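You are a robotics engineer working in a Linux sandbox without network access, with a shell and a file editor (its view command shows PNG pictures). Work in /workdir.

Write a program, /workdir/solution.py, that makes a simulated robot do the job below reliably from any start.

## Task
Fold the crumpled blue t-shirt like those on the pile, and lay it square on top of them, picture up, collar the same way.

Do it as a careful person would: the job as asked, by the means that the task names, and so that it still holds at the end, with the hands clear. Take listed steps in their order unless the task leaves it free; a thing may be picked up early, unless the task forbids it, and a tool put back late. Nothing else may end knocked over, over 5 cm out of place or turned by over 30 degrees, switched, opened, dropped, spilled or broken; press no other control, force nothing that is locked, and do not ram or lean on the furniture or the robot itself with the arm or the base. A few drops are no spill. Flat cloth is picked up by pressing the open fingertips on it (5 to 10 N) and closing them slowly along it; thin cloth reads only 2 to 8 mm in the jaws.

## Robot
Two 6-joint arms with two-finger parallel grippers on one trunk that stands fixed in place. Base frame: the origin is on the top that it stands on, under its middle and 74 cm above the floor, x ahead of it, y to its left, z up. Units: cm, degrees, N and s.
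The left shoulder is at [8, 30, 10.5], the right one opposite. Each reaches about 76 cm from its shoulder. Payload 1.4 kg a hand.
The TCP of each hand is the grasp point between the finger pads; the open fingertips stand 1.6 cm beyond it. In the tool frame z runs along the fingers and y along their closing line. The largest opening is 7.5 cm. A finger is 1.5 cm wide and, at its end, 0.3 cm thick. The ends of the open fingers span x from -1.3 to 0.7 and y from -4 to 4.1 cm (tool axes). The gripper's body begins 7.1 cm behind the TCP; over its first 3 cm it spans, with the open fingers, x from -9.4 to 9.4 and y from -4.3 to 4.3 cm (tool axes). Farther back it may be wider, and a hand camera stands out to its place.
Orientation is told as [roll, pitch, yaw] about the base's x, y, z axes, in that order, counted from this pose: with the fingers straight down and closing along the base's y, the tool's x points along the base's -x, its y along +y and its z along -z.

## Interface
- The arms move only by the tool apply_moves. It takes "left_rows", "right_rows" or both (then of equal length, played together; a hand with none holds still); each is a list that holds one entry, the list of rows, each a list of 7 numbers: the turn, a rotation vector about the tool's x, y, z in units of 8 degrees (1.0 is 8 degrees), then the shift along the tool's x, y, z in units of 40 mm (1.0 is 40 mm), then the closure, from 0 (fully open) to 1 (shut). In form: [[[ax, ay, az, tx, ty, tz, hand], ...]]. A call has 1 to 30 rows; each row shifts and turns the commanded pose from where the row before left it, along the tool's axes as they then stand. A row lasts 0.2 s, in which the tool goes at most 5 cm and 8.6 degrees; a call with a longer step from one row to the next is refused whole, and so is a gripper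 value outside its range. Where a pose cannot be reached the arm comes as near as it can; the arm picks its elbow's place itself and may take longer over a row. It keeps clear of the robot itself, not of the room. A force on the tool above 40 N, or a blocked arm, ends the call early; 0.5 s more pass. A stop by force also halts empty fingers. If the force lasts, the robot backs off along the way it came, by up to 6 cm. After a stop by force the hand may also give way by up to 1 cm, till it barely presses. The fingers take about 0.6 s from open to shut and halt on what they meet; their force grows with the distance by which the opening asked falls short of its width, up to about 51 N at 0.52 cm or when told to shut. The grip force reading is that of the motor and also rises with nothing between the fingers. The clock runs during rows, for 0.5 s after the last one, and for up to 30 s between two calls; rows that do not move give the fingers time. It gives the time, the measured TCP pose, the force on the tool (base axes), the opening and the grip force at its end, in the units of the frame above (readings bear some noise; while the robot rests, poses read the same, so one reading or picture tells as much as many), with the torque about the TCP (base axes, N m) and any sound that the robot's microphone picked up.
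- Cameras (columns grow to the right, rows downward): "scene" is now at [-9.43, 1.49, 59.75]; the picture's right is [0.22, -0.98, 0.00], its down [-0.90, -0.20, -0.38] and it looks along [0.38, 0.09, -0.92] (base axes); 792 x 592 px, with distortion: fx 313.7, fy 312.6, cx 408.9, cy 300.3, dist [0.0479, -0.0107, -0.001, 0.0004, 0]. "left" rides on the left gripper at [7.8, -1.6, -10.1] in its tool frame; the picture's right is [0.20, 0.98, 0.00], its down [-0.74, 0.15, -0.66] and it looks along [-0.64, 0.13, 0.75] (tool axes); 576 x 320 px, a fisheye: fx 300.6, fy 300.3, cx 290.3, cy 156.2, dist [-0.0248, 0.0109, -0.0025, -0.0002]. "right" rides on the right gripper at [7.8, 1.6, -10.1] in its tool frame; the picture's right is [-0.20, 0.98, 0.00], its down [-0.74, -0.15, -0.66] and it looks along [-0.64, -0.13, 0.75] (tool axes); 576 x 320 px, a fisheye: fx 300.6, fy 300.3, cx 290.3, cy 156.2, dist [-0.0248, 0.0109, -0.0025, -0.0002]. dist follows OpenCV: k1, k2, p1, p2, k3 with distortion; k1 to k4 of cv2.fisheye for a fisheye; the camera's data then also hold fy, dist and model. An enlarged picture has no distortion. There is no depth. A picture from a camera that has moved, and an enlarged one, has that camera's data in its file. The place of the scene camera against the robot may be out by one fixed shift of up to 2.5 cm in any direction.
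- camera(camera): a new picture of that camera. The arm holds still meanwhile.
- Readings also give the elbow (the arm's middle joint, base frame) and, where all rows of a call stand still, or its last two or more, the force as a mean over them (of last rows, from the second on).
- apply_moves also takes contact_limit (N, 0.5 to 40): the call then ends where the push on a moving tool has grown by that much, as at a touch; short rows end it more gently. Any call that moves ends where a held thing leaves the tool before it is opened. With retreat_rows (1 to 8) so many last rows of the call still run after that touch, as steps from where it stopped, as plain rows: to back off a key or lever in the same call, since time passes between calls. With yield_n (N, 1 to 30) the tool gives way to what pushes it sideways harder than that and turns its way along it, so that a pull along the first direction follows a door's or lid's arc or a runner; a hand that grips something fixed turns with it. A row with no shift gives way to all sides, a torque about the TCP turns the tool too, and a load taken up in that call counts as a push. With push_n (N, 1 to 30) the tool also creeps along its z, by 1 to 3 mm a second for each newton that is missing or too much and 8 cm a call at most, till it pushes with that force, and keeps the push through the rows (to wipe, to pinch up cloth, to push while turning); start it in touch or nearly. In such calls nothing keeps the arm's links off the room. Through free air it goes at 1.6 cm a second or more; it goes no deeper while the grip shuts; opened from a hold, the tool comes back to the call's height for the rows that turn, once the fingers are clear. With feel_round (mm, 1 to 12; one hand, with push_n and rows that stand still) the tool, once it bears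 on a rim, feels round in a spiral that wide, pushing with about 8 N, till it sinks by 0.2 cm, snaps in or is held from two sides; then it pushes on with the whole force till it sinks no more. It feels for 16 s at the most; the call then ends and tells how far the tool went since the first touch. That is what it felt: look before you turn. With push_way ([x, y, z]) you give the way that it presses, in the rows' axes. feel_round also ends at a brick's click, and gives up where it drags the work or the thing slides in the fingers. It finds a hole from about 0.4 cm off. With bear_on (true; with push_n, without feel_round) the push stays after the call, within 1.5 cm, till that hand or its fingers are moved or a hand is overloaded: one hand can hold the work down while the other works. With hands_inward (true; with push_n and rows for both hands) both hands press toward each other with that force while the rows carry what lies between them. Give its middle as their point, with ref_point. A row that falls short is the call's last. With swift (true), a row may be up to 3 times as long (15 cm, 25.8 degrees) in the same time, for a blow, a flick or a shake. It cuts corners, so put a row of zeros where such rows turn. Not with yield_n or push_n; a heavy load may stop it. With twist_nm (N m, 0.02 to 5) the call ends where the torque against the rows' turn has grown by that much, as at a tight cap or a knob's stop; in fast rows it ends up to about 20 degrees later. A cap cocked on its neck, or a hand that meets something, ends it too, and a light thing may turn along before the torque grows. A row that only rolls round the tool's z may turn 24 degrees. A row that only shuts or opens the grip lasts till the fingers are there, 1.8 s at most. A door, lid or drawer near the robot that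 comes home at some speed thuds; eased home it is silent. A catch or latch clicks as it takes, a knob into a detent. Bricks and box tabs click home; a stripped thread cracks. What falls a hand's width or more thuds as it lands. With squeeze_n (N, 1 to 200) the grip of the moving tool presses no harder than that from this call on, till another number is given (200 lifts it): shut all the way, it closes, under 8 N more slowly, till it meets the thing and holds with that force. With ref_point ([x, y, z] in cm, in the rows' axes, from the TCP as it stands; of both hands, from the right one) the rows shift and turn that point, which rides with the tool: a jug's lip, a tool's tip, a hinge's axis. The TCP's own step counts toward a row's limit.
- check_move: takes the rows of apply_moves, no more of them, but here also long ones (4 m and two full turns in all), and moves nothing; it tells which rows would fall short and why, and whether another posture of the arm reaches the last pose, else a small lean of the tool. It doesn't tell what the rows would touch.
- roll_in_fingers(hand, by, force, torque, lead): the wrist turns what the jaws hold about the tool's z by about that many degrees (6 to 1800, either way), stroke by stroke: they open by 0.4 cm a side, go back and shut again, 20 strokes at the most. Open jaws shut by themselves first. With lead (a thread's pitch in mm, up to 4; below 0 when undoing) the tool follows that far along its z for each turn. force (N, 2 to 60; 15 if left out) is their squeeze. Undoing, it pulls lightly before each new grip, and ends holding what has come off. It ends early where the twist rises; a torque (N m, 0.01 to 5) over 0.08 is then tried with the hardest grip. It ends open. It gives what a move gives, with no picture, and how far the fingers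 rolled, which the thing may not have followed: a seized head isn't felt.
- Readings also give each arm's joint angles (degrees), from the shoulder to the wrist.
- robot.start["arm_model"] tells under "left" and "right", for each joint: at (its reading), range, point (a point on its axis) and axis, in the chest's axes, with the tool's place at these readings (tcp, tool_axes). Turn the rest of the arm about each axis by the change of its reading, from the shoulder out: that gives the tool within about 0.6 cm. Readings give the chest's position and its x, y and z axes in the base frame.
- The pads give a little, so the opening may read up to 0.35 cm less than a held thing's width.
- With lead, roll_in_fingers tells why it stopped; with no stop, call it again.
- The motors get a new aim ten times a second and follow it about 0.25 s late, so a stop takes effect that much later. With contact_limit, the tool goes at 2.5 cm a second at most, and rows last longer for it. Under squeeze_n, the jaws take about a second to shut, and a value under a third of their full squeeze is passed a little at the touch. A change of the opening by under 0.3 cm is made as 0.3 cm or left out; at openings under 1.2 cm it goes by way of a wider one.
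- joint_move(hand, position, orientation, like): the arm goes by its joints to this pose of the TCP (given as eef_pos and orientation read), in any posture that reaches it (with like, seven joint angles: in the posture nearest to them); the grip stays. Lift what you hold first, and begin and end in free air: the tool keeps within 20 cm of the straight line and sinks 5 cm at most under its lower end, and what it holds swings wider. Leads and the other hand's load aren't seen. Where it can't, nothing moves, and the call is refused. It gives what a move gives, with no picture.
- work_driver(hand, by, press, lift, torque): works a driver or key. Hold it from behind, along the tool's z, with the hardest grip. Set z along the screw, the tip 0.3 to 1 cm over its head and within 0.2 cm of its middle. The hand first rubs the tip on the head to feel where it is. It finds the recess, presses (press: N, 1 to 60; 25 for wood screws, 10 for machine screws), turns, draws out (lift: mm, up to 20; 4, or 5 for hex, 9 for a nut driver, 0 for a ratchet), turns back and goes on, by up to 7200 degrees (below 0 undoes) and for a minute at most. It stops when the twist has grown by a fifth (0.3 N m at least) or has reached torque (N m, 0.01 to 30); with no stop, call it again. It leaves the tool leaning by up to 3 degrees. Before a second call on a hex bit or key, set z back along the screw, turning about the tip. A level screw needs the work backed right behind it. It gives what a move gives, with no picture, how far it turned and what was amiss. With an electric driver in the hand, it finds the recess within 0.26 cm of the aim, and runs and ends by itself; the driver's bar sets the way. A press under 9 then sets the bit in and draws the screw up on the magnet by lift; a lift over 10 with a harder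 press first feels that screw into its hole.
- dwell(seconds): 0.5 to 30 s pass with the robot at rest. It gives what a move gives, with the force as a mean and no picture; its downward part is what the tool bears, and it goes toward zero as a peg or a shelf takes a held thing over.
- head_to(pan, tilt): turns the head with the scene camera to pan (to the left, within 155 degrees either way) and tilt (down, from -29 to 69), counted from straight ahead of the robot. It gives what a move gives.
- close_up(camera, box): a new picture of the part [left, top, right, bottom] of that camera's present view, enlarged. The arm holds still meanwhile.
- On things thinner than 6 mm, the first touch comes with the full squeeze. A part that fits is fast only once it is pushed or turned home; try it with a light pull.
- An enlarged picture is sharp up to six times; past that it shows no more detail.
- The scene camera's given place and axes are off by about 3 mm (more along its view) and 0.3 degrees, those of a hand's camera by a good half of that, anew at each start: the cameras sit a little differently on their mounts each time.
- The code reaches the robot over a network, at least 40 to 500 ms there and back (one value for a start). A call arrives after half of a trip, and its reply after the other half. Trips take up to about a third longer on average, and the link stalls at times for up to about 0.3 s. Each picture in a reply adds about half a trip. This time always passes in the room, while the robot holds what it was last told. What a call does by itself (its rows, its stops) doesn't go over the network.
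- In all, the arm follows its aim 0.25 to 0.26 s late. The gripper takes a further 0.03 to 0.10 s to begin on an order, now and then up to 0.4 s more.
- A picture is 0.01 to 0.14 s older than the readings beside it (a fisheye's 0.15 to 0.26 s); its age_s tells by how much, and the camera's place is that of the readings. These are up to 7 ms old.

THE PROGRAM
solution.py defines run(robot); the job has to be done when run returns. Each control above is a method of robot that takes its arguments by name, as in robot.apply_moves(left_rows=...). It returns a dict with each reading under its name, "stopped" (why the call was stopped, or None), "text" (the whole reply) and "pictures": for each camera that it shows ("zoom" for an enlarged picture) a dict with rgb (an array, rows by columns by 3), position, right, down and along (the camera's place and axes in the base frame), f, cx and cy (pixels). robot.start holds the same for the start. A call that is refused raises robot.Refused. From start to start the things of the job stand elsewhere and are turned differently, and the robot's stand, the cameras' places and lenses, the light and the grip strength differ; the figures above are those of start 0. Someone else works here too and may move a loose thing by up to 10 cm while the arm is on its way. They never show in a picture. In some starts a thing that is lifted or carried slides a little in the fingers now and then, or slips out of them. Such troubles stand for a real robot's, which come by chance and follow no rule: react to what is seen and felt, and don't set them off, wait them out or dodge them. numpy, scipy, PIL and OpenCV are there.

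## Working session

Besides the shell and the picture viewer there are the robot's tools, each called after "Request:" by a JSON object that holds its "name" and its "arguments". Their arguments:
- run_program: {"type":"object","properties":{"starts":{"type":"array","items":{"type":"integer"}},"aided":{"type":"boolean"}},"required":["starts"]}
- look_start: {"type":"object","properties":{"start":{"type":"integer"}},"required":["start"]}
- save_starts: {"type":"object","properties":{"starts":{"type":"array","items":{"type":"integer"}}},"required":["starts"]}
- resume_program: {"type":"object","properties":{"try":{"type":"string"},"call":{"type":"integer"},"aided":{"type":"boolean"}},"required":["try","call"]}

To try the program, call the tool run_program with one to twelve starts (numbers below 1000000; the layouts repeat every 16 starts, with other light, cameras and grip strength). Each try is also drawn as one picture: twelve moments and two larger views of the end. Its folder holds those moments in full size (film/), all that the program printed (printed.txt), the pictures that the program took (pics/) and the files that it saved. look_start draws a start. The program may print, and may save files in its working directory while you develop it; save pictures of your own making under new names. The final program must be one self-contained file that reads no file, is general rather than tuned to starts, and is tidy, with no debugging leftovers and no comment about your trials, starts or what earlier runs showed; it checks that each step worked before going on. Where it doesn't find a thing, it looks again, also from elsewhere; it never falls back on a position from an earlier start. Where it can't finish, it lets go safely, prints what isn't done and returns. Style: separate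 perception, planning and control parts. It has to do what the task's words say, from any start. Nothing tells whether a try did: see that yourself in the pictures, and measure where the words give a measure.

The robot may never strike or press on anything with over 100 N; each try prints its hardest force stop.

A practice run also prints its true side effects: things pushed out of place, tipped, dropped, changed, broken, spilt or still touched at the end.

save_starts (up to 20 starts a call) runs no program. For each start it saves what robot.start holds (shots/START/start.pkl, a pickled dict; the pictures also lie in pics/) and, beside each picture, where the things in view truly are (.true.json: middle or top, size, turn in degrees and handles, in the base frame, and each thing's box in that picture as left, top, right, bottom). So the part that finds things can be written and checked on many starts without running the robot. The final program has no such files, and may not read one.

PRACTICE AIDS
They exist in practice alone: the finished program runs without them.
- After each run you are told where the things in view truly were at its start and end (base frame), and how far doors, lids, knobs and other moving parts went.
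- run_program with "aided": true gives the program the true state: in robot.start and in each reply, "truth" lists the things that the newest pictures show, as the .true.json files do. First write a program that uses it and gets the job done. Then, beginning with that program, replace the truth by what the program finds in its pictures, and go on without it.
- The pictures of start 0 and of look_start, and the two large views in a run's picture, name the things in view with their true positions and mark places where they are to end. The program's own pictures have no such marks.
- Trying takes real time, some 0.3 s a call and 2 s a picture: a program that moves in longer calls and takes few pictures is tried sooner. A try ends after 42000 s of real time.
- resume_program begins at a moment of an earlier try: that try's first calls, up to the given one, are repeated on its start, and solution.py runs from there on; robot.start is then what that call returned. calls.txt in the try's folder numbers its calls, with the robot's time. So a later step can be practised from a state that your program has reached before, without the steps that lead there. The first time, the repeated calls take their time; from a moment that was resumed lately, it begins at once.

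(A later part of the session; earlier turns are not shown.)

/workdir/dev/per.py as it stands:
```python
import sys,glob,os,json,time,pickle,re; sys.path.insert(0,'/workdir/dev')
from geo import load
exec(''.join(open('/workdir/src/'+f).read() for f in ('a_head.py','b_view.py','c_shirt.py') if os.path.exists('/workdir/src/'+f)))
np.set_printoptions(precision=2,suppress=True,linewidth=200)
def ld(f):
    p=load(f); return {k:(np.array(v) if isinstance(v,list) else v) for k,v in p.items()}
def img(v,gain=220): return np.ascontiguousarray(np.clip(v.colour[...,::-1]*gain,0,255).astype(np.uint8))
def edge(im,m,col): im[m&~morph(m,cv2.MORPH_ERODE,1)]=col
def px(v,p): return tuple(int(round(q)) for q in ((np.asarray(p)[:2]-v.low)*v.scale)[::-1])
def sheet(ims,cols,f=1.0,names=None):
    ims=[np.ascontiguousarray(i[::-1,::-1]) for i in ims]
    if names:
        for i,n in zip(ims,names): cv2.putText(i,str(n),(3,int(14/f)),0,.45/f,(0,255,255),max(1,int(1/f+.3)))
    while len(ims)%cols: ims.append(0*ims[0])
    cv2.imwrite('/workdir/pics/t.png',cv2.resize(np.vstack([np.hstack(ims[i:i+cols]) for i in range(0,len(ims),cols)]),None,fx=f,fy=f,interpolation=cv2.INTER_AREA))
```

```bash
cd /workdir; ls runs | tail -40; cat dev/see.py dev/sum.sh dev/hemfeat.py dev/res.py dev/zoom.py dev/ed.py dev/pl.py; bash dev/sum.sh 030
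```

```text
024_start8
025_start0
025_start1
025_start10
025_start12
025_start13
025_start2
025_start3
025_start4
025_start5
025_start6
025_start8
025_start9
026_start0
026_start1
026_start10
026_start12
026_start2
026_start3
026_start4
026_start5
026_start6
026_start7
026_start8
026_start9
027_start2
028_start2
029_start2
030_start0
030_start1
030_start10
030_start11
030_start12
030_start14
030_start2
030_start3
030_start4
030_start5
030_start8
030_start9
# see.py cols scale  run_glob[:looks] ...   montage of looks with marks
exec(open('/workdir/dev/per.py').read())
def log(*a): pass
LOW,HIGH=np.array([2.,-38]),np.array([66.,46])
def objs(d):
    room=Room(); t=Table.__new__(Table); t.white,t.edge=d['white'],d['edge']; room.table=t
    p=Pile.__new__(Pile); p.__dict__.update(d['pile']); room.pile=p; return room
def sight_of(d):
    room=objs(d); pic,low,high=d['pics'][-1]
    v=TopView(pic,room.table,low,high,10,0.4)
    ps=v.patches(v.cloth&~room.pile.hides(v.xy,0.8),50)
    return Sight(v,ps[0],room),room
def marks(run):
    m={}
    if os.path.exists(run+'/marks.txt'):
        for l in open(run+'/marks.txt'):
            k,label,g=json.loads(l); m.setdefault(k,[]).append((label,g))
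    return m
def tile(f,scale=5):
    d=pickle.load(open(f,'rb')); run=os.path.dirname(f); k=int(f[-6:-4]); s,room=sight_of(d)
    v=TopView(d['pics'][0][0],room.table,LOW,HIGH,scale,0.4); im=img(v)
    z=TopView(d['pics'][-1][0],room.table,LOW,HIGH,scale,0.4); lo,hi=d['pics'][-1][1:]
    m=((v.xy>lo)&(v.xy<hi)).all(-1); im[m]=img(z)[m]
    im=np.ascontiguousarray((255*(im/255.)**0.7).astype(np.uint8))
    for p,st,fr in zip(s.outline.points[::2],s.outline.stitch[::2],s.free[::2]):
        if st>0.03: cv2.circle(im,px(v,p),1,(0,255,255),-1)
    t=d.get('truth')
    if t:
        for i,c in enumerate(t['own_corners']): cv2.circle(im,px(v,c),3,(0,0,255) if i<2 else (0,160,0),-1)
        cv2.circle(im,px(v,t['neck']),3,(255,255,255),-1)
    lab=''
    for label,g in marks(run).get(k,[]):
        lab+=' '+label
        for side,(x,y,yaw,*_) in g.items():
            col=(255,0,255) if side=='left' else (0,140,255); c=np.array([x,y]); u=unit(yaw+90)*1.8
            cv2.line(im,px(v,c-u),px(v,c+u),col,2); cv2.line(im,px(v,c),px(v,c+unit(yaw)*1.5),col,1)
    return im,f"{run.split('/')[-1].replace('_start','s')} #{k}{lab} t{d['t']:.0f}"
if __name__=='__main__':
    files=[]
    for a in sys.argv[3:]:
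        pat,_,ks=a.partition(':')
        for run in sorted(glob.glob('/workdir/runs/'+pat),key=lambda r:[int(x) for x in re.findall(r'\d+',r)]):
            fs=sorted(glob.glob(run+'/look*.pkl'))
            if ks: fs=[fs[int(k)-(int(k)>0)] for k in ks.split(',') if len(fs)>=abs(int(k))]
            files+=fs
    ts=[tile(f,float(sys.argv[2])) for f in files]
    sheet([t[0] for t in ts],int(sys.argv[1]),1.0,[t[1] for t in ts])
#!/bin/bash
for r in $(ls -d /workdir/runs/$1* | sort -V); do echo "$(basename $r): $(grep -E '^==|SETBACK' $r/log.txt | sed -E 's/\{.*\} t//; s/== //; s/SETBACK/!/' | tr '\n' '|' | cut -c1-400)"; done
import sys; args=sys.argv[1:]
exec(open('/workdir/dev/zoom.py').read().split("if __name__=='__main__':\n    cols")[0].replace("args=sys.argv[1:]; ",""))
for f in files_of(args):
    d=pickle.load(open(f,'rb'))
    try: s,room=sight_of(d)
    except Exception as e: continue
    o=s.outline; H=np.array(d['truth']['own_corners'])[:2,:2]; b3=o.bend(3.0)
    for first,last in itertools.permutations(o.corners(),2):
        st=(first+np.arange((last-first)%len(o.points)+1))%len(o.points); ends=o.points[[first,last]]; chord=norm(ends[1]-ends[0])
        if 22<chord<35 and len(st)*o.STEP<1.15*chord and s.free[st].all():
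            err=min(norm(ends-H).max(),norm(ends-H[::-1]).max()); a=heading(ends[1]-ends[0])
            dev=np.abs((o.points[st]-ends[0])@unit(a+90)).max()
            sides=[wrap(heading(o.ahead(k*3.5)[i]-o.points[i])-a-90) for k,i in ((-1,first),(1,last))]
            pr='' if s.print.up is None or s.print.centre is None else f"print {wrap(s.print.up-a-90):.0f} {(s.print.centre-ends.mean(0))@unit(a):.1f}"
            sm=np.minimum(o.stitch[st]/0.035,1).mean()
            if sm>0.35 or err<5: print(name(f),'TRUE' if err<5 else '    ',f"err {err:.1f} chord {chord:.1f} arc {len(st)*o.STEP/chord:.2f} dev {dev:.1f} sides {sides[0]:.0f} {sides[1]:.0f} st {sm:.2f} {(o.stitch[st]>0.03).mean():.2f} head {a:.0f}",pr)
import sys,glob,cv2,numpy as np,re
sys.path.insert(0,'/workdir/dev'); from mont import mont
fs=[]
for pat in sys.argv[3:]:
  for r in sorted(glob.glob('/workdir/runs/'+pat),key=lambda r:[int(x) for x in re.findall(r'\d+',r)]):
    if 'RESULT' not in open(r+'/log.txt').read(): continue
    fs+=[sorted(glob.glob(r+'/pics/*zoom.png'))[-1]]
    if sys.argv[1] in '24': fs+=sorted(glob.glob(r+'/pics/*right.png'))[-2:]+sorted(glob.glob(r+'/pics/*left.png'))[-1:]
mont(fs,int(sys.argv[1]),int(sys.argv[2]))
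# zoom.py cols scale low_x low_y high_x high_y run:looks ...
import sys
args=sys.argv[1:]; sys.argv=sys.argv[:1]
src=open('/workdir/dev/see.py').read().split("if __name__")[0]; exec(src)
def files_of(args):
    files=[]
    for a in args:
        pat,_,ks=a.partition(':')
        for run in sorted(glob.glob('/workdir/runs/'+pat),key=lambda r:[int(x) for x in re.findall(r'\d+',r)]):
            fs=sorted(glob.glob(run+'/look*.pkl'))
            if ks: fs=[fs[int(k)-(int(k)>0)] for k in ks.split(',') if len(fs)>=abs(int(k))]
            files+=fs
    return files
def name(f): return f.split('/')[-2].replace('_start','s')+'#'+f[-6:-4]
if __name__=='__main__':
    cols,scale=int(args[0]),float(args[1]); lo,hi=np.array(args[2:4],float),np.array(args[4:6],float)
    ims=[];names=[]
    for f in files_of(args[6:]):
        d=pickle.load(open(f,'rb')); room=objs(d)
        v=TopView(d['pics'][0][0],room.table,lo,hi,scale,0.4); im=img(v,330)
        z=TopView(d['pics'][-1][0],room.table,lo,hi,scale,0.4); l,h=d['pics'][-1][1:]
        m=((v.xy>l)&(v.xy<h)).all(-1); im[m]=img(z,330)[m]
        t=d.get('truth')
        if t:
            for i,c in enumerate(t['own_corners']): cv2.circle(im,px(v,c),3,(0,0,255) if i<2 else (0,160,0),-1)
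        ims.append(im); names.append(name(f))
    sheet(ims,cols,1.0,names)
def sub(f,a,b,n=1):
    p='/workdir/'+(f if '/' in f else 'src/'+f); s=open(p).read(); assert s.count(a)>=1,(f,a); open(p,'w').write(s.replace(a,b) if n==0 else s.replace(a,b,n))
def redef(f,name,new,indent='    '):
    import re
    p='/workdir/'+(f if '/' in f else 'src/'+f); s=open(p).read()
    m=re.search(r'^(%s@staticmethod\n)?%sdef %s\(.*?(?=^\n*(%s(def |@)|class |def |# ==)|\Z)'%(indent,indent,name,indent),s,re.S|re.M); assert m,name
    open(p,'w').write(s[:m.start()]+(new.strip('\n')+'\n' if new.strip() else '')+(s[m.end():] if new.strip() else s[m.end():].lstrip('\n')))
import sys,pickle,time
exec(''.join(open('/workdir/src/'+f).read() for f in ('a_head.py','b_view.py','c_shirt.py','d_motion.py','d_steps.py','e_control.py')))
np.set_printoptions(precision=1,suppress=True,linewidth=200)
def setup(n,run=None):
    import glob
    d=pickle.load(open(run or sorted(glob.glob(f'/workdir/runs/*_start{n}/look01.pkl'))[0],'rb'))
    room=Room(); t=Table.__new__(Table); t.white,t.edge=d['white'],d['edge']; room.table=t
    p=Pile.__new__(Pile); p.__dict__.update(d['pile']); room.pile=p
    m=MotionPlanner(pickle.load(open(f'/workdir/shots/{n}/start.pkl','rb')),room); return m,CreasePlanner(m)
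def show(m,poses,ways,every=4):
    p=m.plan(poses,ways,18,1.4); n=len(next(iter(p.values()))); full={k:p.get(k,np.tile(poses[k],(n,1))) for k in SIDES}; tr=m.trouble(full)
    for i in list(range(0,n-1,every))+[n-1]: print('  ',i,full['left'][i][:6],full['right'][i][:6],f'{tr[i]:.1f}')
    print('max trouble',tr.max().round(1)); return {k:full[k][-1] for k in SIDES}
030_start0: 1 loose  4.7|2 tail  27.2|3 apex  52.9|4 apex  84.8|
030_start1: 1 loose  4.0|2 tail  24.0|3 apex  48.0|4 apex  86.4|5 hem  121.6|6 sides  151.1|7 strip  174.7|8 done  207.1|
030_start2: 1 loose  4.4|2 tail  25.2|3 apex  51.8|! stopped in row 3 (left hand): the arm was blocked (arm near the other arm); the commanded pose is now the measured one|4 loose  75.1|5 tail  93.0|6 apex  119.3|7 apex  149.8|8 apex  181.7|9 end  206.8|
030_start3: 1 loose  5.4|2 tail  29.2|3 hem  56.2|4 sides  93.2|5 strip  119.3|6 done  151.0|
030_start4: 1 loose  3.9|2 tail  24.3|3 hem  50.4|4 sides  79.9|5 strip  107.9|6 done  135.0|
030_start5: 1 loose  4.0|2 tail  24.3|3 apex  46.7|4 apex  80.0|5 apex  108.1|6 apex  141.8|7 apex  176.9|8 end  205.6|
030_start8: 1 loose  5.0|2 tail  29.9|3 apex  62.1|4 apex  97.9|5 apex  134.6|6 apex  175.8|7 end  218.1|
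030_start9: 1 loose  4.2|2 tail  26.1|3 apex  50.2|4 hem  82.2|5 sides  113.0|6 strip  136.5|7 done  169.4|
030_start10: 1 loose  4.2|2 tail  24.4|3 apex  48.9|4 apex  76.3|5 hem  113.7|6 sides  142.1|7 strip  165.1|! stopped in row 21 (right hand): the arm was blocked (hand on the other arm); the commanded pose is now the measured one|8 end  194.6|
030_start11: 1 loose  5.6|2 tail  33.0|3 apex  63.9|4 hem  102.8|5 sides  137.7|6 strip  166.6|7 done  207.1|
030_start12: 1 loose  4.4|! the fingers caught too many layers|2 loose  24.6|3 tail  43.3|4 hem  66.3|5 sides  97.0|6 strip  121.0|7 done  154.6|
030_start14: 1 loose  4.5|2 tail  24.5|3 apex  52.0|4 hem  83.7|5 sides  112.5|6 strip  136.9|7 done  170.4|
```

```bash
cd /workdir; python3 dev/see.py 6 3.2 '030_start{0,2,5,8}'
```

```text
Traceback (most recent call last):
  File "/workdir/dev/see.py", line 47, in <module>
    sheet([t[0] for t in ts],int(sys.argv[1]),1.0,[t[1] for t in ts])
    ~~~~~^^^^^^^^^^^^^^^^^^^^^^^^^^^^^^^^^^^^^^^^^^^^^^^^^^^^^^^^^^^^
  File "<string>", line 15, in sheet
ValueError: need at least one array to concatenate
```

```bash
cd /workdir; python3 dev/see.py 7 3.2 030_start0 030_start2 030_start5 030_start8; python3 dev/hemfeat.py '030_start*'
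```

```text
030s0#02      err 22.7 chord 33.2 arc 1.06 dev 1.2 sides 20 -83 st 0.40 0.24 head -76 print -176 2.8
030s0#03 TRUE err 0.8 chord 30.1 arc 1.07 dev 3.4 sides -7 -5 st 0.27 0.05 head 94 print -6 0.7
030s0#04      err 17.6 chord 22.6 arc 1.05 dev 1.3 sides 7 -53 st 0.52 0.17 head 94 print -13 7.2
030s0#04      err 17.6 chord 30.5 arc 1.07 dev 3.1 sides -1 -33 st 0.65 0.39 head 101 print -20 5.1
030s1#03 TRUE err 1.4 chord 29.3 arc 1.07 dev 3.3 sides -16 2 st 0.86 0.80 head 87 print -1 -2.8
030s1#04      err 16.9 chord 23.1 arc 1.04 dev 1.9 sides -6 -35 st 0.47 0.07 head 99 print -27 7.0
030s1#04      err 23.9 chord 33.0 arc 1.08 dev 4.6 sides -17 -36 st 0.63 0.33 head 110 print -38 4.6
030s1#05 TRUE err 0.8 chord 30.2 arc 1.02 dev 0.4 sides 1 -4 st 0.90 0.86 head 98 
030s1#05      err 5.6 chord 33.3 arc 1.15 dev 5.3 sides -9 -33 st 0.82 0.74 head 108 
030s2#02      err 27.8 chord 32.6 arc 1.14 dev 5.4 sides -67 -27 st 0.55 0.22 head 73 print 25 0.4
030s2#03      err 21.2 chord 30.7 arc 1.08 dev 3.4 sides 32 4 st 0.68 0.36 head 81 
030s2#03      err 15.4 chord 22.3 arc 1.03 dev 1.2 sides 37 -5 st 0.55 0.10 head 90 
030s2#04      err 20.2 chord 29.8 arc 1.08 dev 3.3 sides 41 4 st 0.66 0.38 head 82 
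030s2#06      err 24.2 chord 32.5 arc 1.06 dev 3.9 sides 34 13 st 0.71 0.41 head 73 
030s2#06      err 17.2 chord 22.7 arc 1.02 dev 1.0 sides 41 3 st 0.58 0.15 head 83 
030s2#09      err 21.3 chord 32.2 arc 1.12 dev 3.4 sides 23 6 st 0.60 0.38 head 73 
030s2#09      err 16.2 chord 26.9 arc 1.10 dev 2.2 sides 19 -75 st 0.40 0.21 head -89 
030s3#03 TRUE err 0.8 chord 30.2 arc 1.03 dev 1.8 sides -15 3 st 0.65 0.49 head 90 print -0 -0.7
030s4#03      err 18.6 chord 27.3 arc 1.05 dev 1.5 sides 76 12 st 0.55 0.49 head -83 print 172 -5.6
030s4#03 TRUE err 0.7 chord 30.4 arc 1.02 dev 0.7 sides 10 -9 st 1.00 1.00 head 93 print -4 -1.5
030s4#06      err 19.8 chord 22.6 arc 1.07 dev 2.6 sides -0 -30 st 0.36 0.05 head 129 
030s4#06      err 16.2 chord 24.4 arc 1.11 dev 3.7 sides 33 -17 st 0.38 0.11 head 147 
030s5#03      err 28.6 chord 27.3 arc 1.11 dev 3.6 sides 17 -26 st 0.37 0.09 head 59 print 56 -3.4
030s5#03      err 19.8 chord 22.2 arc 1.10 dev 3.1 sides 22 -4 st 0.58 0.32 head 85 print 30 -5.2
030s5#03      err 11.5 chord 24.3 arc 1.11 dev 3.4 sides 18 -9 st 0.97 0.91 head 130 print -15 -3.2
030s5#04      err 34.2 chord 29.9 arc 1.11 dev 4.3 sides 43 23 st 0.83 0.65 head 50 
030s5#05 TRUE err 4.0 chord 29.6 arc 1.13 dev 3.7 sides 4 11 st 0.88 0.75 head 76 
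030s5#05 TRUE err 0.9 chord 27.7 arc 1.06 dev 2.5 sides 26 6 st 0.86 0.72 head 82 
030s5#06 TRUE err 2.7 chord 23.3 arc 1.07 dev 1.9 sides 20 33 st 0.69 0.41 head 104 
030s5#06      err 15.3 chord 31.7 arc 1.14 dev 5.8 sides -31 -36 st 0.62 0.56 head -101 
030s5#06      err 15.3 chord 25.7 arc 1.13 dev 3.3 sides 58 -44 st 0.52 0.45 head -94 
030s5#08      err 32.3 chord 33.6 arc 1.12 dev 2.9 sides 57 -10 st 0.51 0.30 head 77 
030s8#02      err 19.1 chord 34.8 arc 1.12 dev 6.0 sides 19 -14 st 0.36 0.14 head 86 
030s8#02 TRUE err 4.2 chord 28.3 arc 1.08 dev 4.0 sides 10 10 st 0.46 0.23 head 122 
030s8#03      err 18.7 chord 31.1 arc 1.09 dev 4.1 sides 33 13 st 0.63 0.34 head 78 
030s8#03      err 17.1 chord 23.0 arc 1.04 dev 1.6 sides 36 3 st 0.49 0.07 head 88 
030s8#04 TRUE err 0.7 chord 30.7 arc 1.03 dev 1.6 sides 5 -1 st 0.51 0.31 head 79 
030s8#05      err 17.5 chord 31.5 arc 1.14 dev 5.7 sides -76 -24 st 0.51 0.31 head -105 print -135 9.0
030s8#07      err 25.7 chord 32.5 arc 1.14 dev 4.4 sides -67 3 st 0.78 0.64 head 58 print 73 2.7
030s9#02 TRUE err 4.9 chord 27.3 arc 1.06 dev 3.0 sides 15 -19 st 0.32 0.16 head 124 
030s9#02 TRUE err 4.9 chord 28.8 arc 1.10 dev 3.7 sides 11 35 st 0.38 0.24 head 129 
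030s9#03      err 20.8 chord 31.8 arc 1.08 dev 4.2 sides 30 14 st 0.72 0.40 head 69 
030s9#03      err 20.8 chord 22.9 arc 1.03 dev 1.1 sides 36 4 st 0.59 0.13 head 79 
030s9#04 TRUE err 0.7 chord 31.2 arc 1.02 dev 0.3 sides 7 6 st 0.90 0.86 head 83 
030s9#05      err 42.2 chord 27.4 arc 1.09 dev 3.3 sides -10 -49 st 0.62 0.38 head 165 print -165 5.4
030s9#05      err 35.6 chord 25.0 arc 1.12 dev 3.7 sides 28 -18 st 0.49 0.42 head -156 print 156 0.2
030s9#05      err 32.5 chord 34.1 arc 1.11 dev 1.8 sides 39 -7 st 0.38 0.31 head -81 print 81 -7.4
030s10#03 TRUE err 2.3 chord 27.5 arc 1.08 dev 2.0 sides 21 11 st 0.88 0.82 head 107 print -13 -3.8
030s10#04      err 12.8 chord 23.6 arc 1.08 dev 1.7 sides -10 -10 st 0.61 0.32 head 104 print -27 6.4
030s10#04      err 7.4 chord 32.7 arc 1.13 dev 5.7 sides -41 -21 st 0.45 0.34 head -95 print 171 -5.5
030s10#04      err 8.8 chord 32.0 arc 1.12 dev 4.6 sides 34 59 st 0.43 0.32 head -77 print 154 -9.2
030s10#05 TRUE err 0.7 chord 31.7 arc 1.02 dev 0.9 sides -12 1 st 1.00 1.00 head 84 
030s10#06      err 43.1 chord 26.7 arc 1.11 dev 4.4 sides 9 -36 st 0.60 0.37 head 157 print -158 2.1
030s11#02      err 22.6 chord 34.2 arc 1.09 dev 2.0 sides 40 51 st 0.50 0.33 head -71 print -171 -0.4
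030s11#03      err 20.9 chord 22.3 arc 1.03 dev 1.7 sides 11 2 st 0.45 0.04 head 70 
030s11#04 TRUE err 0.9 chord 28.5 arc 1.04 dev 1.4 sides 7 -13 st 0.98 0.94 head 71 
030s12#04 TRUE err 0.3 chord 30.6 arc 1.02 dev 0.9 sides 7 -6 st 0.77 0.70 head 100 print -8 -2.7
030s12#05      err 41.4 chord 28.3 arc 1.15 dev 5.8 sides -36 -30 st 0.48 0.24 head 144 print -147 2.0
030s14#02      err 28.3 chord 25.6 arc 1.08 dev 2.5 sides -30 -68 st 0.38 0.16 head 65 
030s14#02      err 5.5 chord 26.4 arc 1.09 dev 3.8 sides 25 14 st 0.52 0.32 head 122 
030s14#03      err 23.9 chord 31.0 arc 1.08 dev 4.0 sides 26 13 st 0.64 0.33 head 66 
030s14#03      err 23.9 chord 22.9 arc 1.03 dev 1.1 sides 33 3 st 0.49 0.04 head 76 
030s14#04 TRUE err 2.8 chord 29.8 arc 1.02 dev 0.7 sides 1 -3 st 0.82 0.80 head 84 
030s14#04      err 19.3 chord 31.8 arc 1.03 dev 2.1 sides 61 -13 st 0.37 0.32 head -84 
```

View /workdir/pics/t.png

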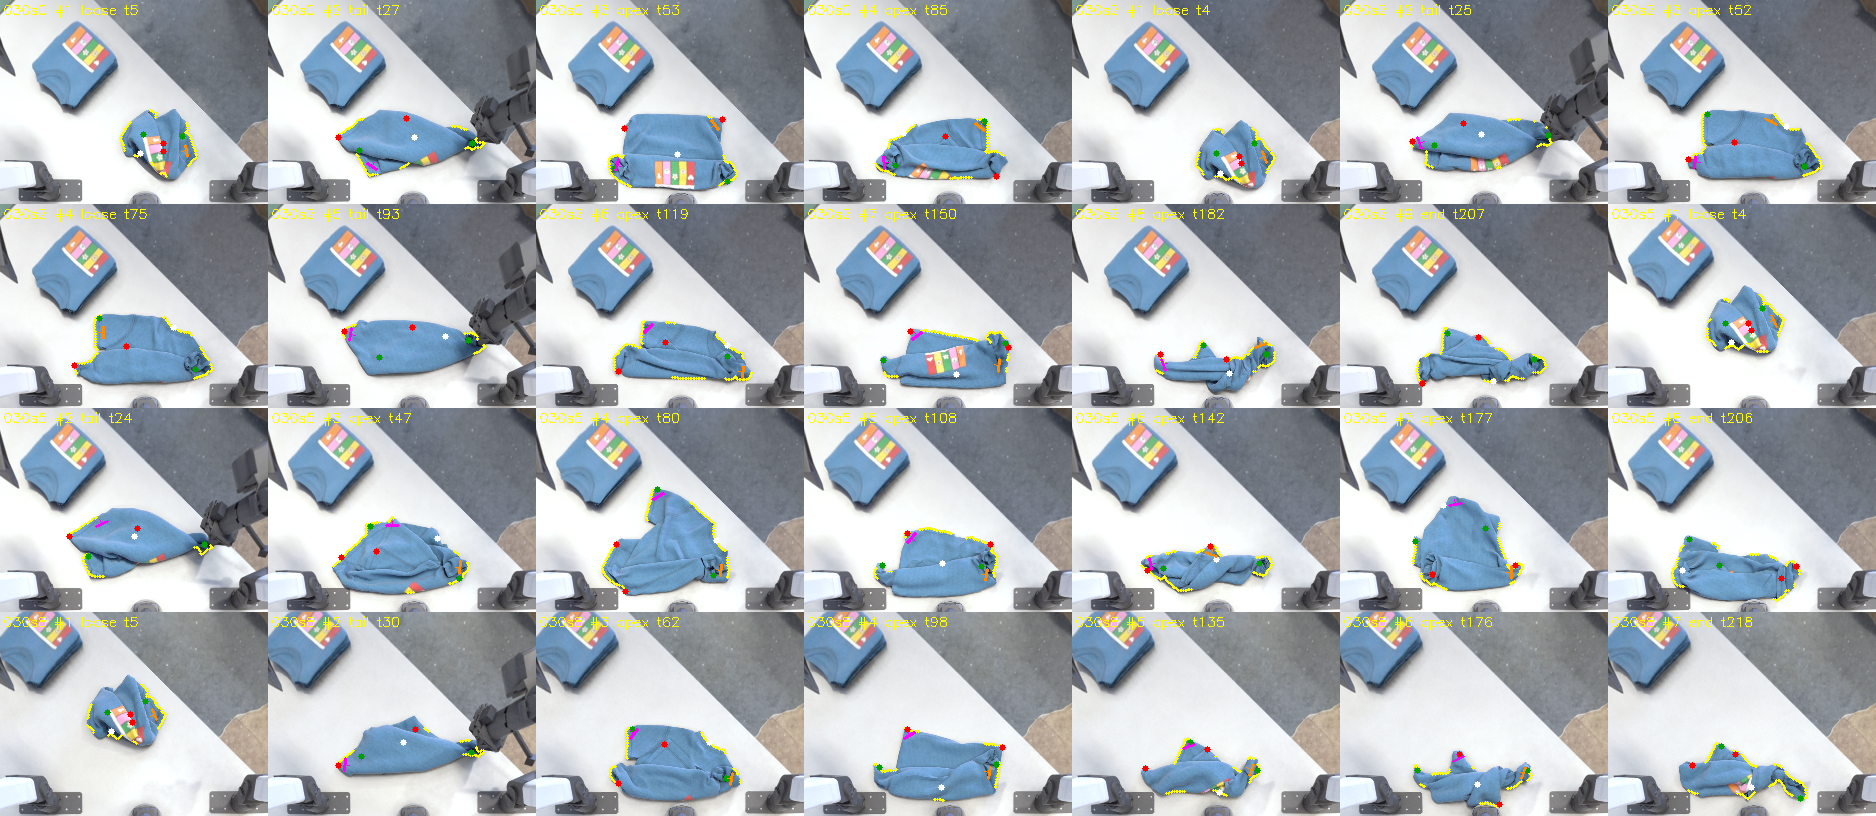

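```bash
cd /workdir; grep RESULT runs/030_start1/log.txt | cut -c1-1200; grep -h "   strip" runs/030_start*/log.txt; python3 dev/res.py 4 470 030_start1 030_start3 030_start4 030_start12
```

```text
RESULT corners [[8.36666203620475, 10.064122034265766], [-8.838990378873087, 9.484876860331516], [-8.83964108654961, -10.746287208415973], [8.669940637303762, -11.944013327234426]] top 8.1 {'name': 'blue t-shirt', 'centre': [48.8, 24.1, 5.6], 'corners': [[45.1, 38.0, 6.1], [33.7, 25.1, 4.3], [48.4, 11.2, 5.4], [61.3, 23.1, 4.6]], 'top_z': 8.1, 'own_corners': [[41.7, 27.1, 4.8], [52.1, 34.8, 4.0], [49.4, 28.1, 5.1], [45.5, 30.6, 5.9]], 'lies_open': 0.29, 'neck': [41.8, 34.4, 4.3]}
   strip [-8.8  9. ] -1.5828832429253152 -26.504124750671952 16.790960587730922 1.542645512125242
   strip [-8.1  8.2] -0.978227037238701 -26.820843807711782 16.549490275927166 0.8471764284633849
   strip [-9.5  9.5] 0.536831067355374 -25.745960961098746 17.51190011239429 1.3294996140306807
   strip [-9.6  9.8] 0.48954533055415084 -26.14671664036012 16.688067716109945 1.0945939058245244
   strip [-9.2  9.1] -0.04111647218225034 -23.75997625785942 16.80563627155986 1.6042571199299296
   strip [-9.2  9.5] 0.9945297509594662 -26.14642700345068 16.806459213385285 1.2976840618097505
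   strip [-8.8  8.8] -0.6052868564417171 -26.087959649322993 16.750379679431305 1.3334652586545435
   strip [-9.2  9.3] 0.46045116684960874 -26.251736022189007 17.64350389494055 1.2109394456088598
```

View /workdir/pics/t.png

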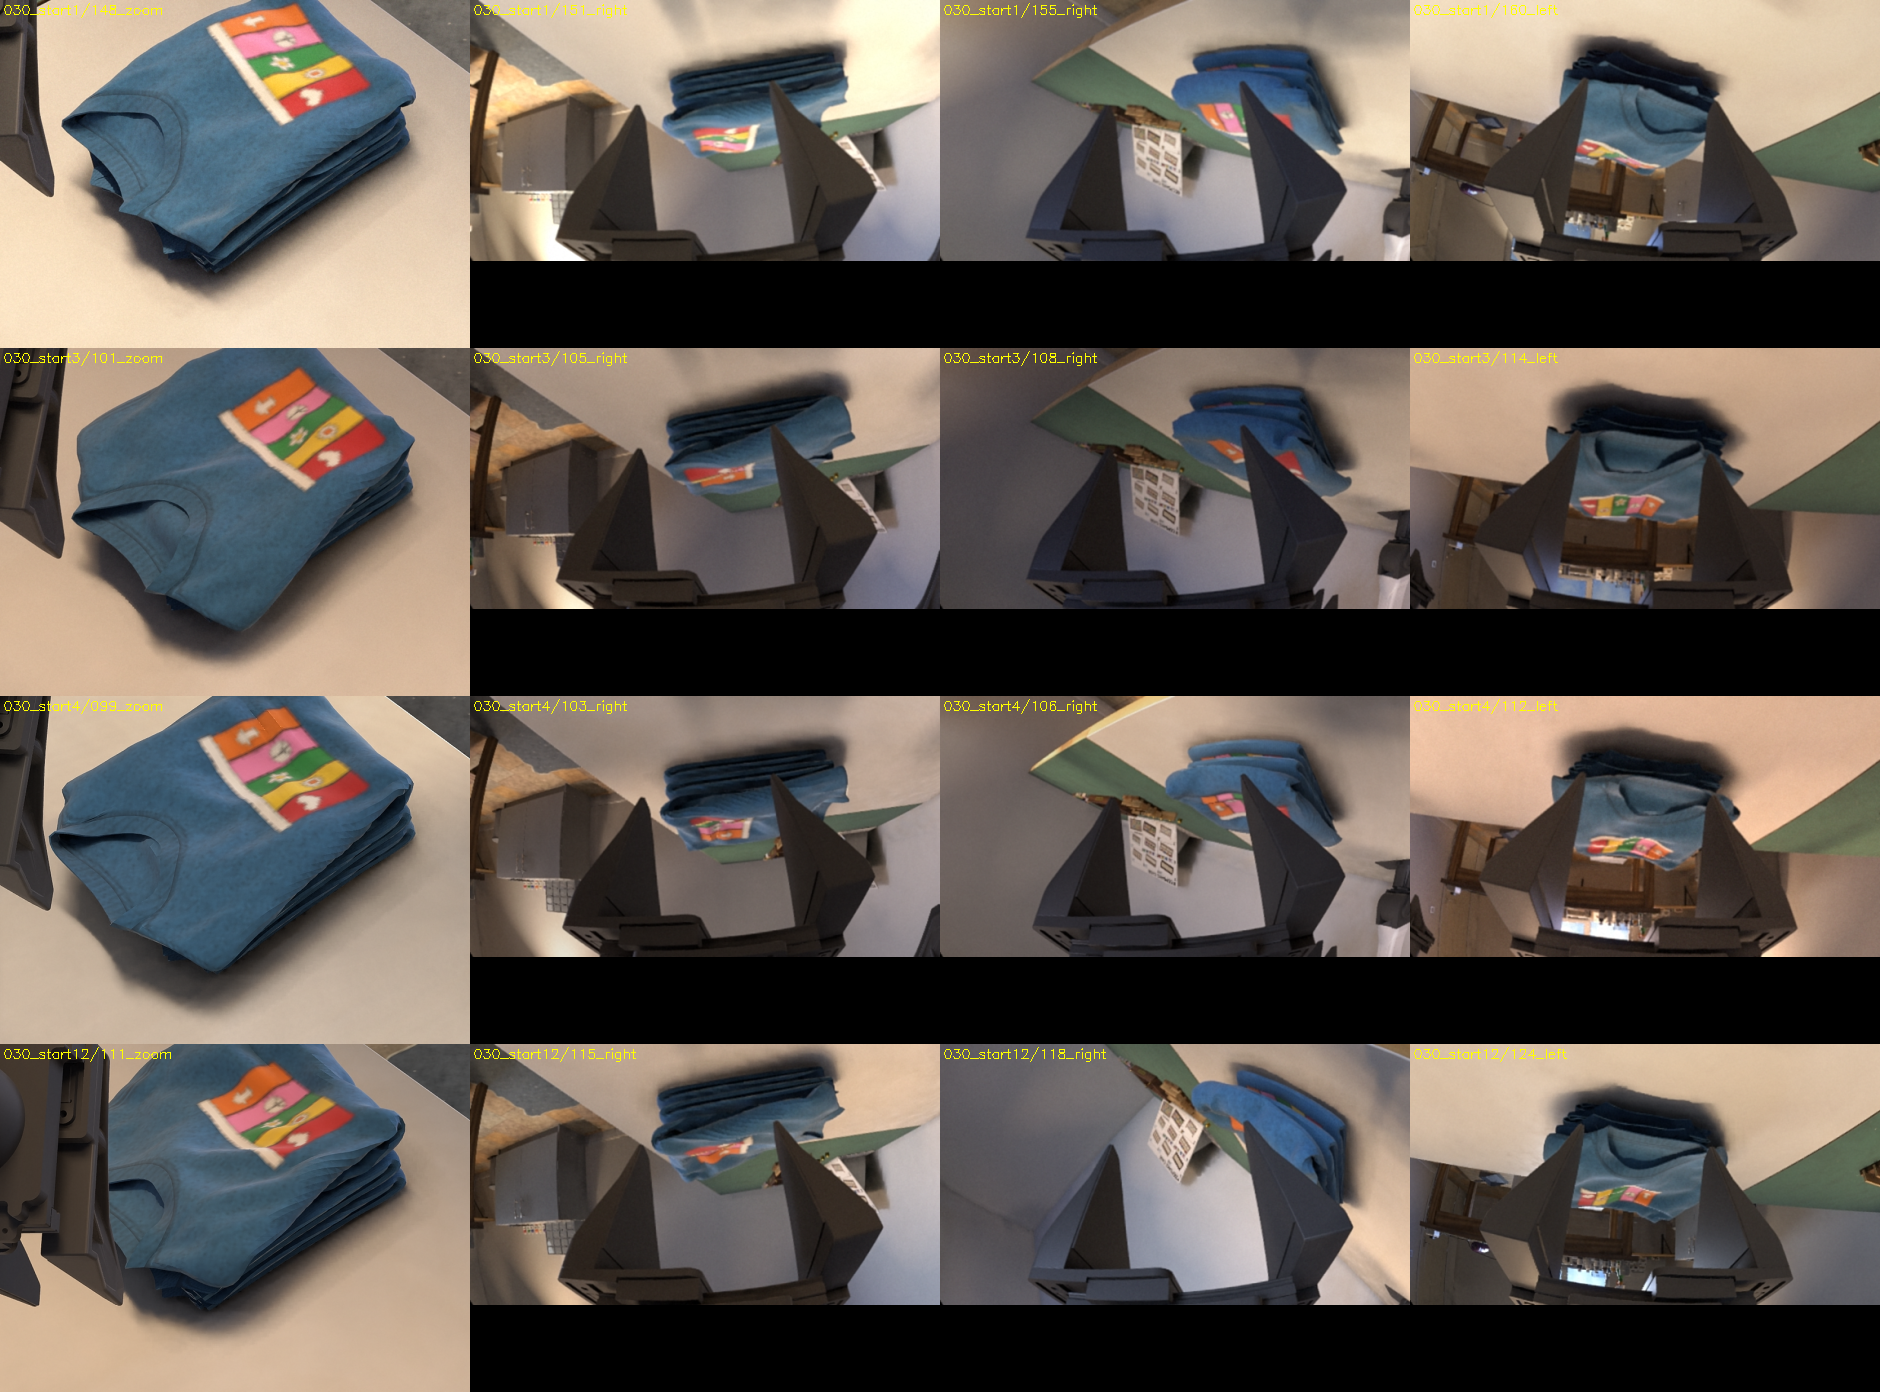

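```bash
cd /workdir; for s in 1 3 4 9 10 11 12 14; do echo "-- s$s"; awk '/^== .* strip/{p=1} p' runs/030_start$s/log.txt | grep -E '^\[' | head -7 | tail -6 | sed -E 's/w=[0-9]+ //; s/ +/ /g' | cut -c1-190; done; ls runs/029_start2/pics | tr '\n' ' '; cat dev/mont.py; which gcc cc clang g++; python3 -c "import numba" ; python3 -c "import mujoco"
```

```text
-- s1
[pinch>press_and_close] t=181.8 | l [31.9 1.6 0.6] e[-0.2 0.3 1.6] a[ -1 -10 0] F7.1 w0.64 | r [19.3 2.5 0.9] e[0.8 1.1 1.8] a[-10 35 0] F6.2 w0.52 
[stack>move] t=185.3 | l [32. 1.6 23. ] e[-0.1 0.2 -1. ] a[ 5 9 -22] F-2.1 w0.64 | r [18.8 1.7 23.3] e[ 0.2 0.2 -0.7] a[ 7 54 2] F-1.8 w0.52 
[stack>move] t=190.2 | l [41.5 38.6 28.2] e[-0.6 -0.5 -0. ] a[ 52 16 -29] F-1.6 w0.64 | r [32.4 28.6 28.1] e[ 0.1 -0.2 -0.1] a[52 68 9] F-1.4 w0.48 
[stack>move] t=195.0 | l [58. 24.4 7.5] e[-0.6 -0.3 0.5] a[45 27 0] F-2.0 w0.64 | r [48. 15. 6.9] e[-0.1 1. -0.2] a[42 54 0] F0.4 w0.48 
[stack>release] t=201.5 | l [58.6 24.6 7.7] e[-0. -0. 0.4] a[45 27 0] F0.8 w3.04 | r [47.9 14.5 6.5] e[-0.1 0.6 -0.8] a[42 54 0] F0.6 w3.0 
[stack>move] t=203.4 | l [62.1 21.5 8.7] e[-0.1 0.3 0.3] a[44 34 -8] F-2.2 w3.04 | r [51.5 10.7 7.3] e[-0.2 0.2 -1.1] a[41 58 -1] F-0.7 w3.0 
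-- s3
[pinch>press_and_close] t=128.2 | l [32.7 1.4 0.4] e[ 0. -0. 1.4] a[ -5 -10 0] F4.9 w0.58 | r [19.2 2.9 0.9] e[0.7 0.2 1.8] a[-9 40 0] F8.0 w0.4 
[stack>move] t=132.5 | l [32.8 1.6 23.2] e[-0. 0.2 -0.8] a[ -4 6 -29] F0.0 w0.5 | r [18.7 2.7 23.7] e[ 0. -0. -0.3] a[ 4 56 6] F-2.2 w0.32 
[stack>move] t=137.7 | l [42.2 39.2 28.1] e[-0.4 -0.3 -0.1] a[ 50 19 -28] F-1.5 w0.5 | r [31.8 28.4 28.5] e[-0.1 -0.3 0.3] a[50 68 8] F-1.1 w0.32 
[stack>move] t=142.8 | l [58.6 24.6 7.6] e[0.1 0.3 0.5] a[ 48 1 -20] F-0.2 w0.47 | r [47.3 14.1 7.3] e[-0.2 0.4 0.6] a[45 44 0] F1.0 w0.32 
[stack>release] t=144.8 | l [58.6 24.5 7.9] e[0.1 0.2 0.5] a[ 48 1 -20] F-0.4 w2.99 | r [47.4 14. 7.2] e[-0.2 0.3 0.2] a[45 44 0] F-0.2 w3.02 
[stack>move] t=146.9 | l [61.9 21. 8.2] e[-0.2 0.2 -0.2] a[ 51 5 -26] F-0.9 w2.99 | r [50.8 10.4 7.4] e[-0.3 0.2 -0.7] a[46 45 -1] F-0.4 w3.02 
-- s4
[pinch>press_and_close] t=114.8 | l [31.5 2. 0.6] e[-0.1 0.4 1.6] a[ -3 -10 0] F5.6 w0.6 | r [19.3 2.9 1. ] e[0.8 0.7 1.9] a[-10 38 0] F6.7 w0.62 
[stack>move] t=118.6 | l [31.8 1.5 23. ] e[ 0. -0.1 -1. ] a[ 0 2 -30] F0.7 w0.48 | r [18.7 2.2 23.1] e[ 0.1 -0. -0.9] a[ 4 54 6] F-1.2 w0.62 
[stack>move] t=123.4 | l [42. 38.9 28.1] e[-0.2 -0.4 -0.1] a[ 50 19 -27] F-2.3 w0.48 | r [32.4 29.2 28.3] e[ 0.1 -0.3 0.1] a[50 69 9] F-0.5 w0.6 
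[stack>move] t=128.2 | l [57.9 24.2 7.9] e[ 0.1 -0.2 0.8] a[41 22 -1] F-0.9 w0.48 | r [47.2 15. 6.4] e[-0.3 0.7 -0.5] a[40 60 1] F0.0 w0.6 
[stack>release] t=129.6 | l [57.8 24.3 7.7] e[ 0. -0.1 0.4] a[41 22 -1] F-1.9 w2.98 | r [47.4 14.7 6.4] e[-0.2 0.4 -0.8] a[40 60 1] F-0.5 w3.0 
[stack>move] t=131.3 | l [61.2 21.3 8.4] e[-0.1 0.4 0.1] a[39 28 -9] F0.3 w2.98 | r [51. 10.9 7.3] e[-0.1 0.1 -0.9] a[41 62 1] F-0.7 w3.0 
-- s9
[pinch>press_and_close] t=143.6 | l [34.7 3.7 0.3] e[-0.1 -0.5 1.2] a[ -4 -10 0] F5.6 w0.34 | r [21.6 6.2 0.9] e[0.8 1.3 1.8] a[-4 42 0] F4.3 w0.44 
[stack>move] t=147.3 | l [35.1 3.9 23.1] e[ 0.2 -0.1 -0.9] a[ 2 12 -22] F-1.6 w0.34 | r [20.7 5.1 23.1] e[-0. 0.2 -0.9] a[ 2 54 5] F-1.7 w0.44 
[stack>move] t=152.4 | l [48.9 46.3 28.1] e[-0.2 -0.3 -0.1] a[ 55 29 -24] F-3.3 w0.34 | r [39. 35.6 28.2] e[-0.1 0.1 -0. ] a[53 90 6] F-2.4 w0.44 
[stack>move] t=157.3 | l [65.8 32.9 8.6] e[0.3 0.4 1.5] a[ 53 12 -31] F1.0 w0.34 | r [55.1 21.5 7.9] e[-0.3 0.7 0.9] a[48 59 0] F0.3 w0.44 
[stack>release] t=163.3 | l [65.5 32.7 8. ] e[-0. 0.3 0.5] a[ 53 12 -31] F-1.2 w3.02 | r [55.4 21.2 6.9] e[-0.1 0.4 -0.4] a[48 59 0] F0.9 w3.04 
[stack>move] t=165.1 | l [69. 29.2 7.5] e[-0.3 0.2 -1. ] a[ 55 16 -36] F1.7 w3.02 | r [58.9 17.7 7.6] e[-0.3 0.2 -0.8] a[48 61 0] F-1.2 w3.04 
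-- s10
[pinch>press_and_close] t=172.4 | l [32.1 4.3 0.7] e[0. 0.1 1.6] a[ -2 -10 0] F6.8 w0.7 | r [21.1 5.1 1.6] e[0.9 0.7 2.6] a[-2 42 0] F8.3 w0.55 
[stack>move] t=175.8 | l [31.8 3.8 23.6] e[-0.3 -0.4 -0.4] a[ 10 7 -23] F-1.2 w0.67 | r [20. 4.8 22.5] e[-0.3 0.2 -1.5] a[ 6 55 1] F-2.7 w0.55 
[stack>move] t=180.7 | l [47.2 43.9 28.1] e[-0.9 -1.4 -0.1] a[ 50 23 -32] F-2.5 w0.67 | r [39.5 35.6 28.5] e[-0. -0.2 0.3] a[56 91 5] F-1.8 w0.55 
[stack>move] t=186.7 STOP stopped in row 21 (right hand): the arm was blocked (hand on the other arm); the commanded pose is now the measured one | l [64.3 32.1 8.7] e[-0.9 -0. 1.6] a[48 43 
[let_go>release] t=188.2 | l [64. 33.1 8.8] e[-0.3 1.1 -0.2] a[47 33 -9] F0.8 w3.55 | r [57.4 20.9 8.2] e[ 0.7 -1.1 -0.2] a[48 65 3] F-0.5 w3.51 
[park>move] t=192.9 | l [25.8 28.2 20.6] e[ 0.3 -0.9 0.1] a[ 0 20 0] F0.6 w4.03 | r [ 24.4 -28.4 20.9] e[-1.1 0.7 0.4] a[ 0 20 0] F-1.4 w4.03 
-- s11
[pinch>press_and_close] t=177.5 | l [32.2 -3.4 0.5] e[-0.2 -0.3 1.5] a[ -6 -10 0] F6.5 w0.34 | r [18.3 -0.7 0.5] e[0.5 0.8 1.4] a[-17 28 0] F7.2 w0.34 
[stack>move] t=181.8 | l [32.4 -3.1 23.1] e[ 0. -0.1 -0.9] a[ 2 11 -23] F1.0 w0.31 | r [17.9 -1.2 23.5] e[ 0.1 0.2 -0.5] a[ 4 51 7] F-1.2 w0.34 
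[stack>move] t=187.7 | l [42.4 39.4 28.5] e[-0. -0. 0.3] a[ 52 18 -27] F-2.3 w0.31 | r [32. 28. 28.5] e[ 0. -0.2 0.3] a[52 67 9] F-1.1 w0.31 
[stack>move] t=193.4 | l [58.6 24.7 7.2] e[0.2 0. 0.5] a[43 22 -3] F0.8 w0.31 | r [47.7 13.8 5.9] e[-0.2 0.3 -0.8] a[46 51 0] F0.2 w0.31 
[stack>release] t=199.8 | l [58.5 24.6 7.4] e[ 0.1 -0. 0.4] a[43 22 -3] F-1.5 w3.02 | r [47.7 13.8 5.9] e[-0.2 0.2 -1.1] a[46 51 0] F-1.8 w3.02 
[stack>move] t=202.6 | l [62.2 21.5 8.3] e[0.1 0.3 0.2] a[ 42 26 -12] F-1.1 w3.02 | r [51.5 10.3 6.9] e[-0. 0.1 -1.1] a[46 55 0] F-0.9 w3.02 
-- s12
[pinch>press_and_close] t=127.8 | l [33.3 2.4 0.9] e[-0.3 0.3 1.8] a[ -4 -10 0] F6.0 w0.53 | r [19.3 3. 0.8] e[ 0.5 -0.1 1.7] a[-8 41 0] F7.2 w0.41 
[stack>move] t=131.6 | l [33.5 2. 23.1] e[-0.1 -0. -0.9] a[ -1 9 -25] F-1.0 w0.52 | r [18.6 3.2 23.6] e[-0.1 0. -0.4] a[ 3 51 8] F0.2 w0.34 
[stack>move] t=136.9 | l [48.9 46.5 28.5] e[-0.5 -0.5 0.3] a[ 52 28 -28] F0.1 w0.52 | r [38.7 35. 27.9] e[ 0. -0.4 -0.3] a[54 89 10] F-1.6 w0.34 
[stack>move] t=142.7 | l [66. 32.2 7.2] e[ 0.1 -0.3 0.5] a[33 37 -2] F2.4 w0.52 | r [54.5 21.1 8.1] e[-0. 0.1 0.7] a[47 58 1] F-1.6 w0.34 
[stack>release] t=148.7 | l [65.8 32.5 6.6] e[-0. -0. -0.4] a[33 37 -2] F-1.0 w3.02 | r [54.5 21. 8.1] e[-0. 0.1 0.5] a[47 58 1] F0.4 w3.02 
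[stack>move] t=150.6 | l [69.2 29.4 8.5] e[-0.3 0.4 0.4] a[ 34 43 -11] F-0.4 w3.02 | r [58. 17.5 7. ] e[-0.2 -0. -1.7] a[47 61 -2] F0.6 w3.02 
-- s14
[pinch>press_and_close] t=144.2 | l [31.3 -3.1 0.4] e[-0.3 0.7 1.4] a[ 0 -14 0] F3.7 w0.34 | r [18.1 -2.7 0.9] e[0.4 1.1 1.7] a[ 6 19 0] F12.3 w0.53 
[stack>move] t=149.3 | l [31.6 -3.6 23.1] e[-0.1 0.1 -0.9] a[ 1 -2 -34] F-1.6 w0.34 | r [17.7 -3.8 23.7] e[-0.1 -0.2 -0.3] a[ 2 46 10] F-2.1 w0.49 
[stack>move] t=154.5 | l [42.2 39. 28.1] e[-0.5 -0.7 -0.1] a[ 49 22 -23] F-3.1 w0.34 | r [32.2 29. 28.1] e[-0.2 -0.3 -0.1] a[49 69 11] F-1.8 w0.49 
[stack>move] t=159.2 | l [58.2 24.7 7.7] e[-0.4 -0.1 0.6] a[39 24 -1] F0.7 w0.34 | r [47.8 14.6 8.4] e[-0.1 0.5 1.3] a[45 54 1] F0.5 w0.49 
[stack>release] t=165.2 | l [58.5 24.9 7.8] e[-0.2 0. 0.4] a[39 24 -1] F-1.7 w3.04 | r [47.8 14.4 8.1] e[-0.1 0.3 0.7] a[45 54 1] F0.6 w3.0 
[stack>move] t=166.8 | l [62.1 21.8 8.7] e[-0.1 0.5 0.4] a[36 30 -8] F1.9 w3.04 | r [51.2 10.8 7.8] e[-0.2 0.2 -0.6] a[45 57 1] F-1.3 w3.0 
076_scene.json 076_scene.png 077_zoom.json 077_zoom.png 078_zoom.json 078_zoom.png 079_zoom.json 079_zoom.png 080_zoom.json 080_zoom.png 088_scene.json 088_scene.png 091_scene.json 091_scene.png 094_scene.json 094_scene.png 096_scene.json 096_scene.png 101_zoom.json 101_zoom.png 102_zoom.json 102_zoom.png 103_zoom.json 103_zoom.png 107_right.json 107_right.png 110_right.json 110_right.png 116_left.json 116_left.png import sys,cv2,numpy as np,glob
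def mont(files,cols=3,w=520,out='/workdir/pics/t.png'):
    ims=[]
    for f in files:
        im=cv2.imread(f) if isinstance(f,str) else f
        h=int(im.shape[0]*w/im.shape[1]); im=cv2.resize(im,(w,h),interpolation=cv2.INTER_AREA)
        if isinstance(f,str): cv2.putText(im,'/'.join(f.split('/')[-3:]).replace('/pics','').replace('.png',''),(3,14),0,.45,(0,255,255),1)
        ims.append(im)
    rows=[]
    for i in range(0,len(ims),cols):
        r=ims[i:i+cols]; h=max(x.shape[0] for x in r)
        r=[cv2.copyMakeBorder(x,0,h-x.shape[0],0,0,0) for x in r]+[np.zeros((h,w,3),np.uint8)]*(cols-len(r))
        rows.append(np.hstack(r))
    cv2.imwrite(out,np.vstack(rows))
if __name__=='__main__':
    mont(sys.argv[3:],int(sys.argv[1]),int(sys.argv[2]))which: no gcc in (/usr/local/sbin:/usr/local/bin:/usr/sbin:/usr/bin:/sbin:/bin)
which: no cc in (/usr/local/sbin:/usr/local/bin:/usr/sbin:/usr/bin:/sbin:/bin)
which: no clang in (/usr/local/sbin:/usr/local/bin:/usr/sbin:/usr/bin:/sbin:/bin)
which: no g++ in (/usr/local/sbin:/usr/local/bin:/usr/sbin:/usr/bin:/sbin:/bin)
Traceback (most recent call last):
  File "<string>", line 1, in <module>
    import numba
ModuleNotFoundError: No module named 'numba'
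```

```bash
cd /workdir; python3 dev/mont.py 2 790 runs/029_start2/pics/{088,091,094,096}_scene.png
```

```text
(no output)
```

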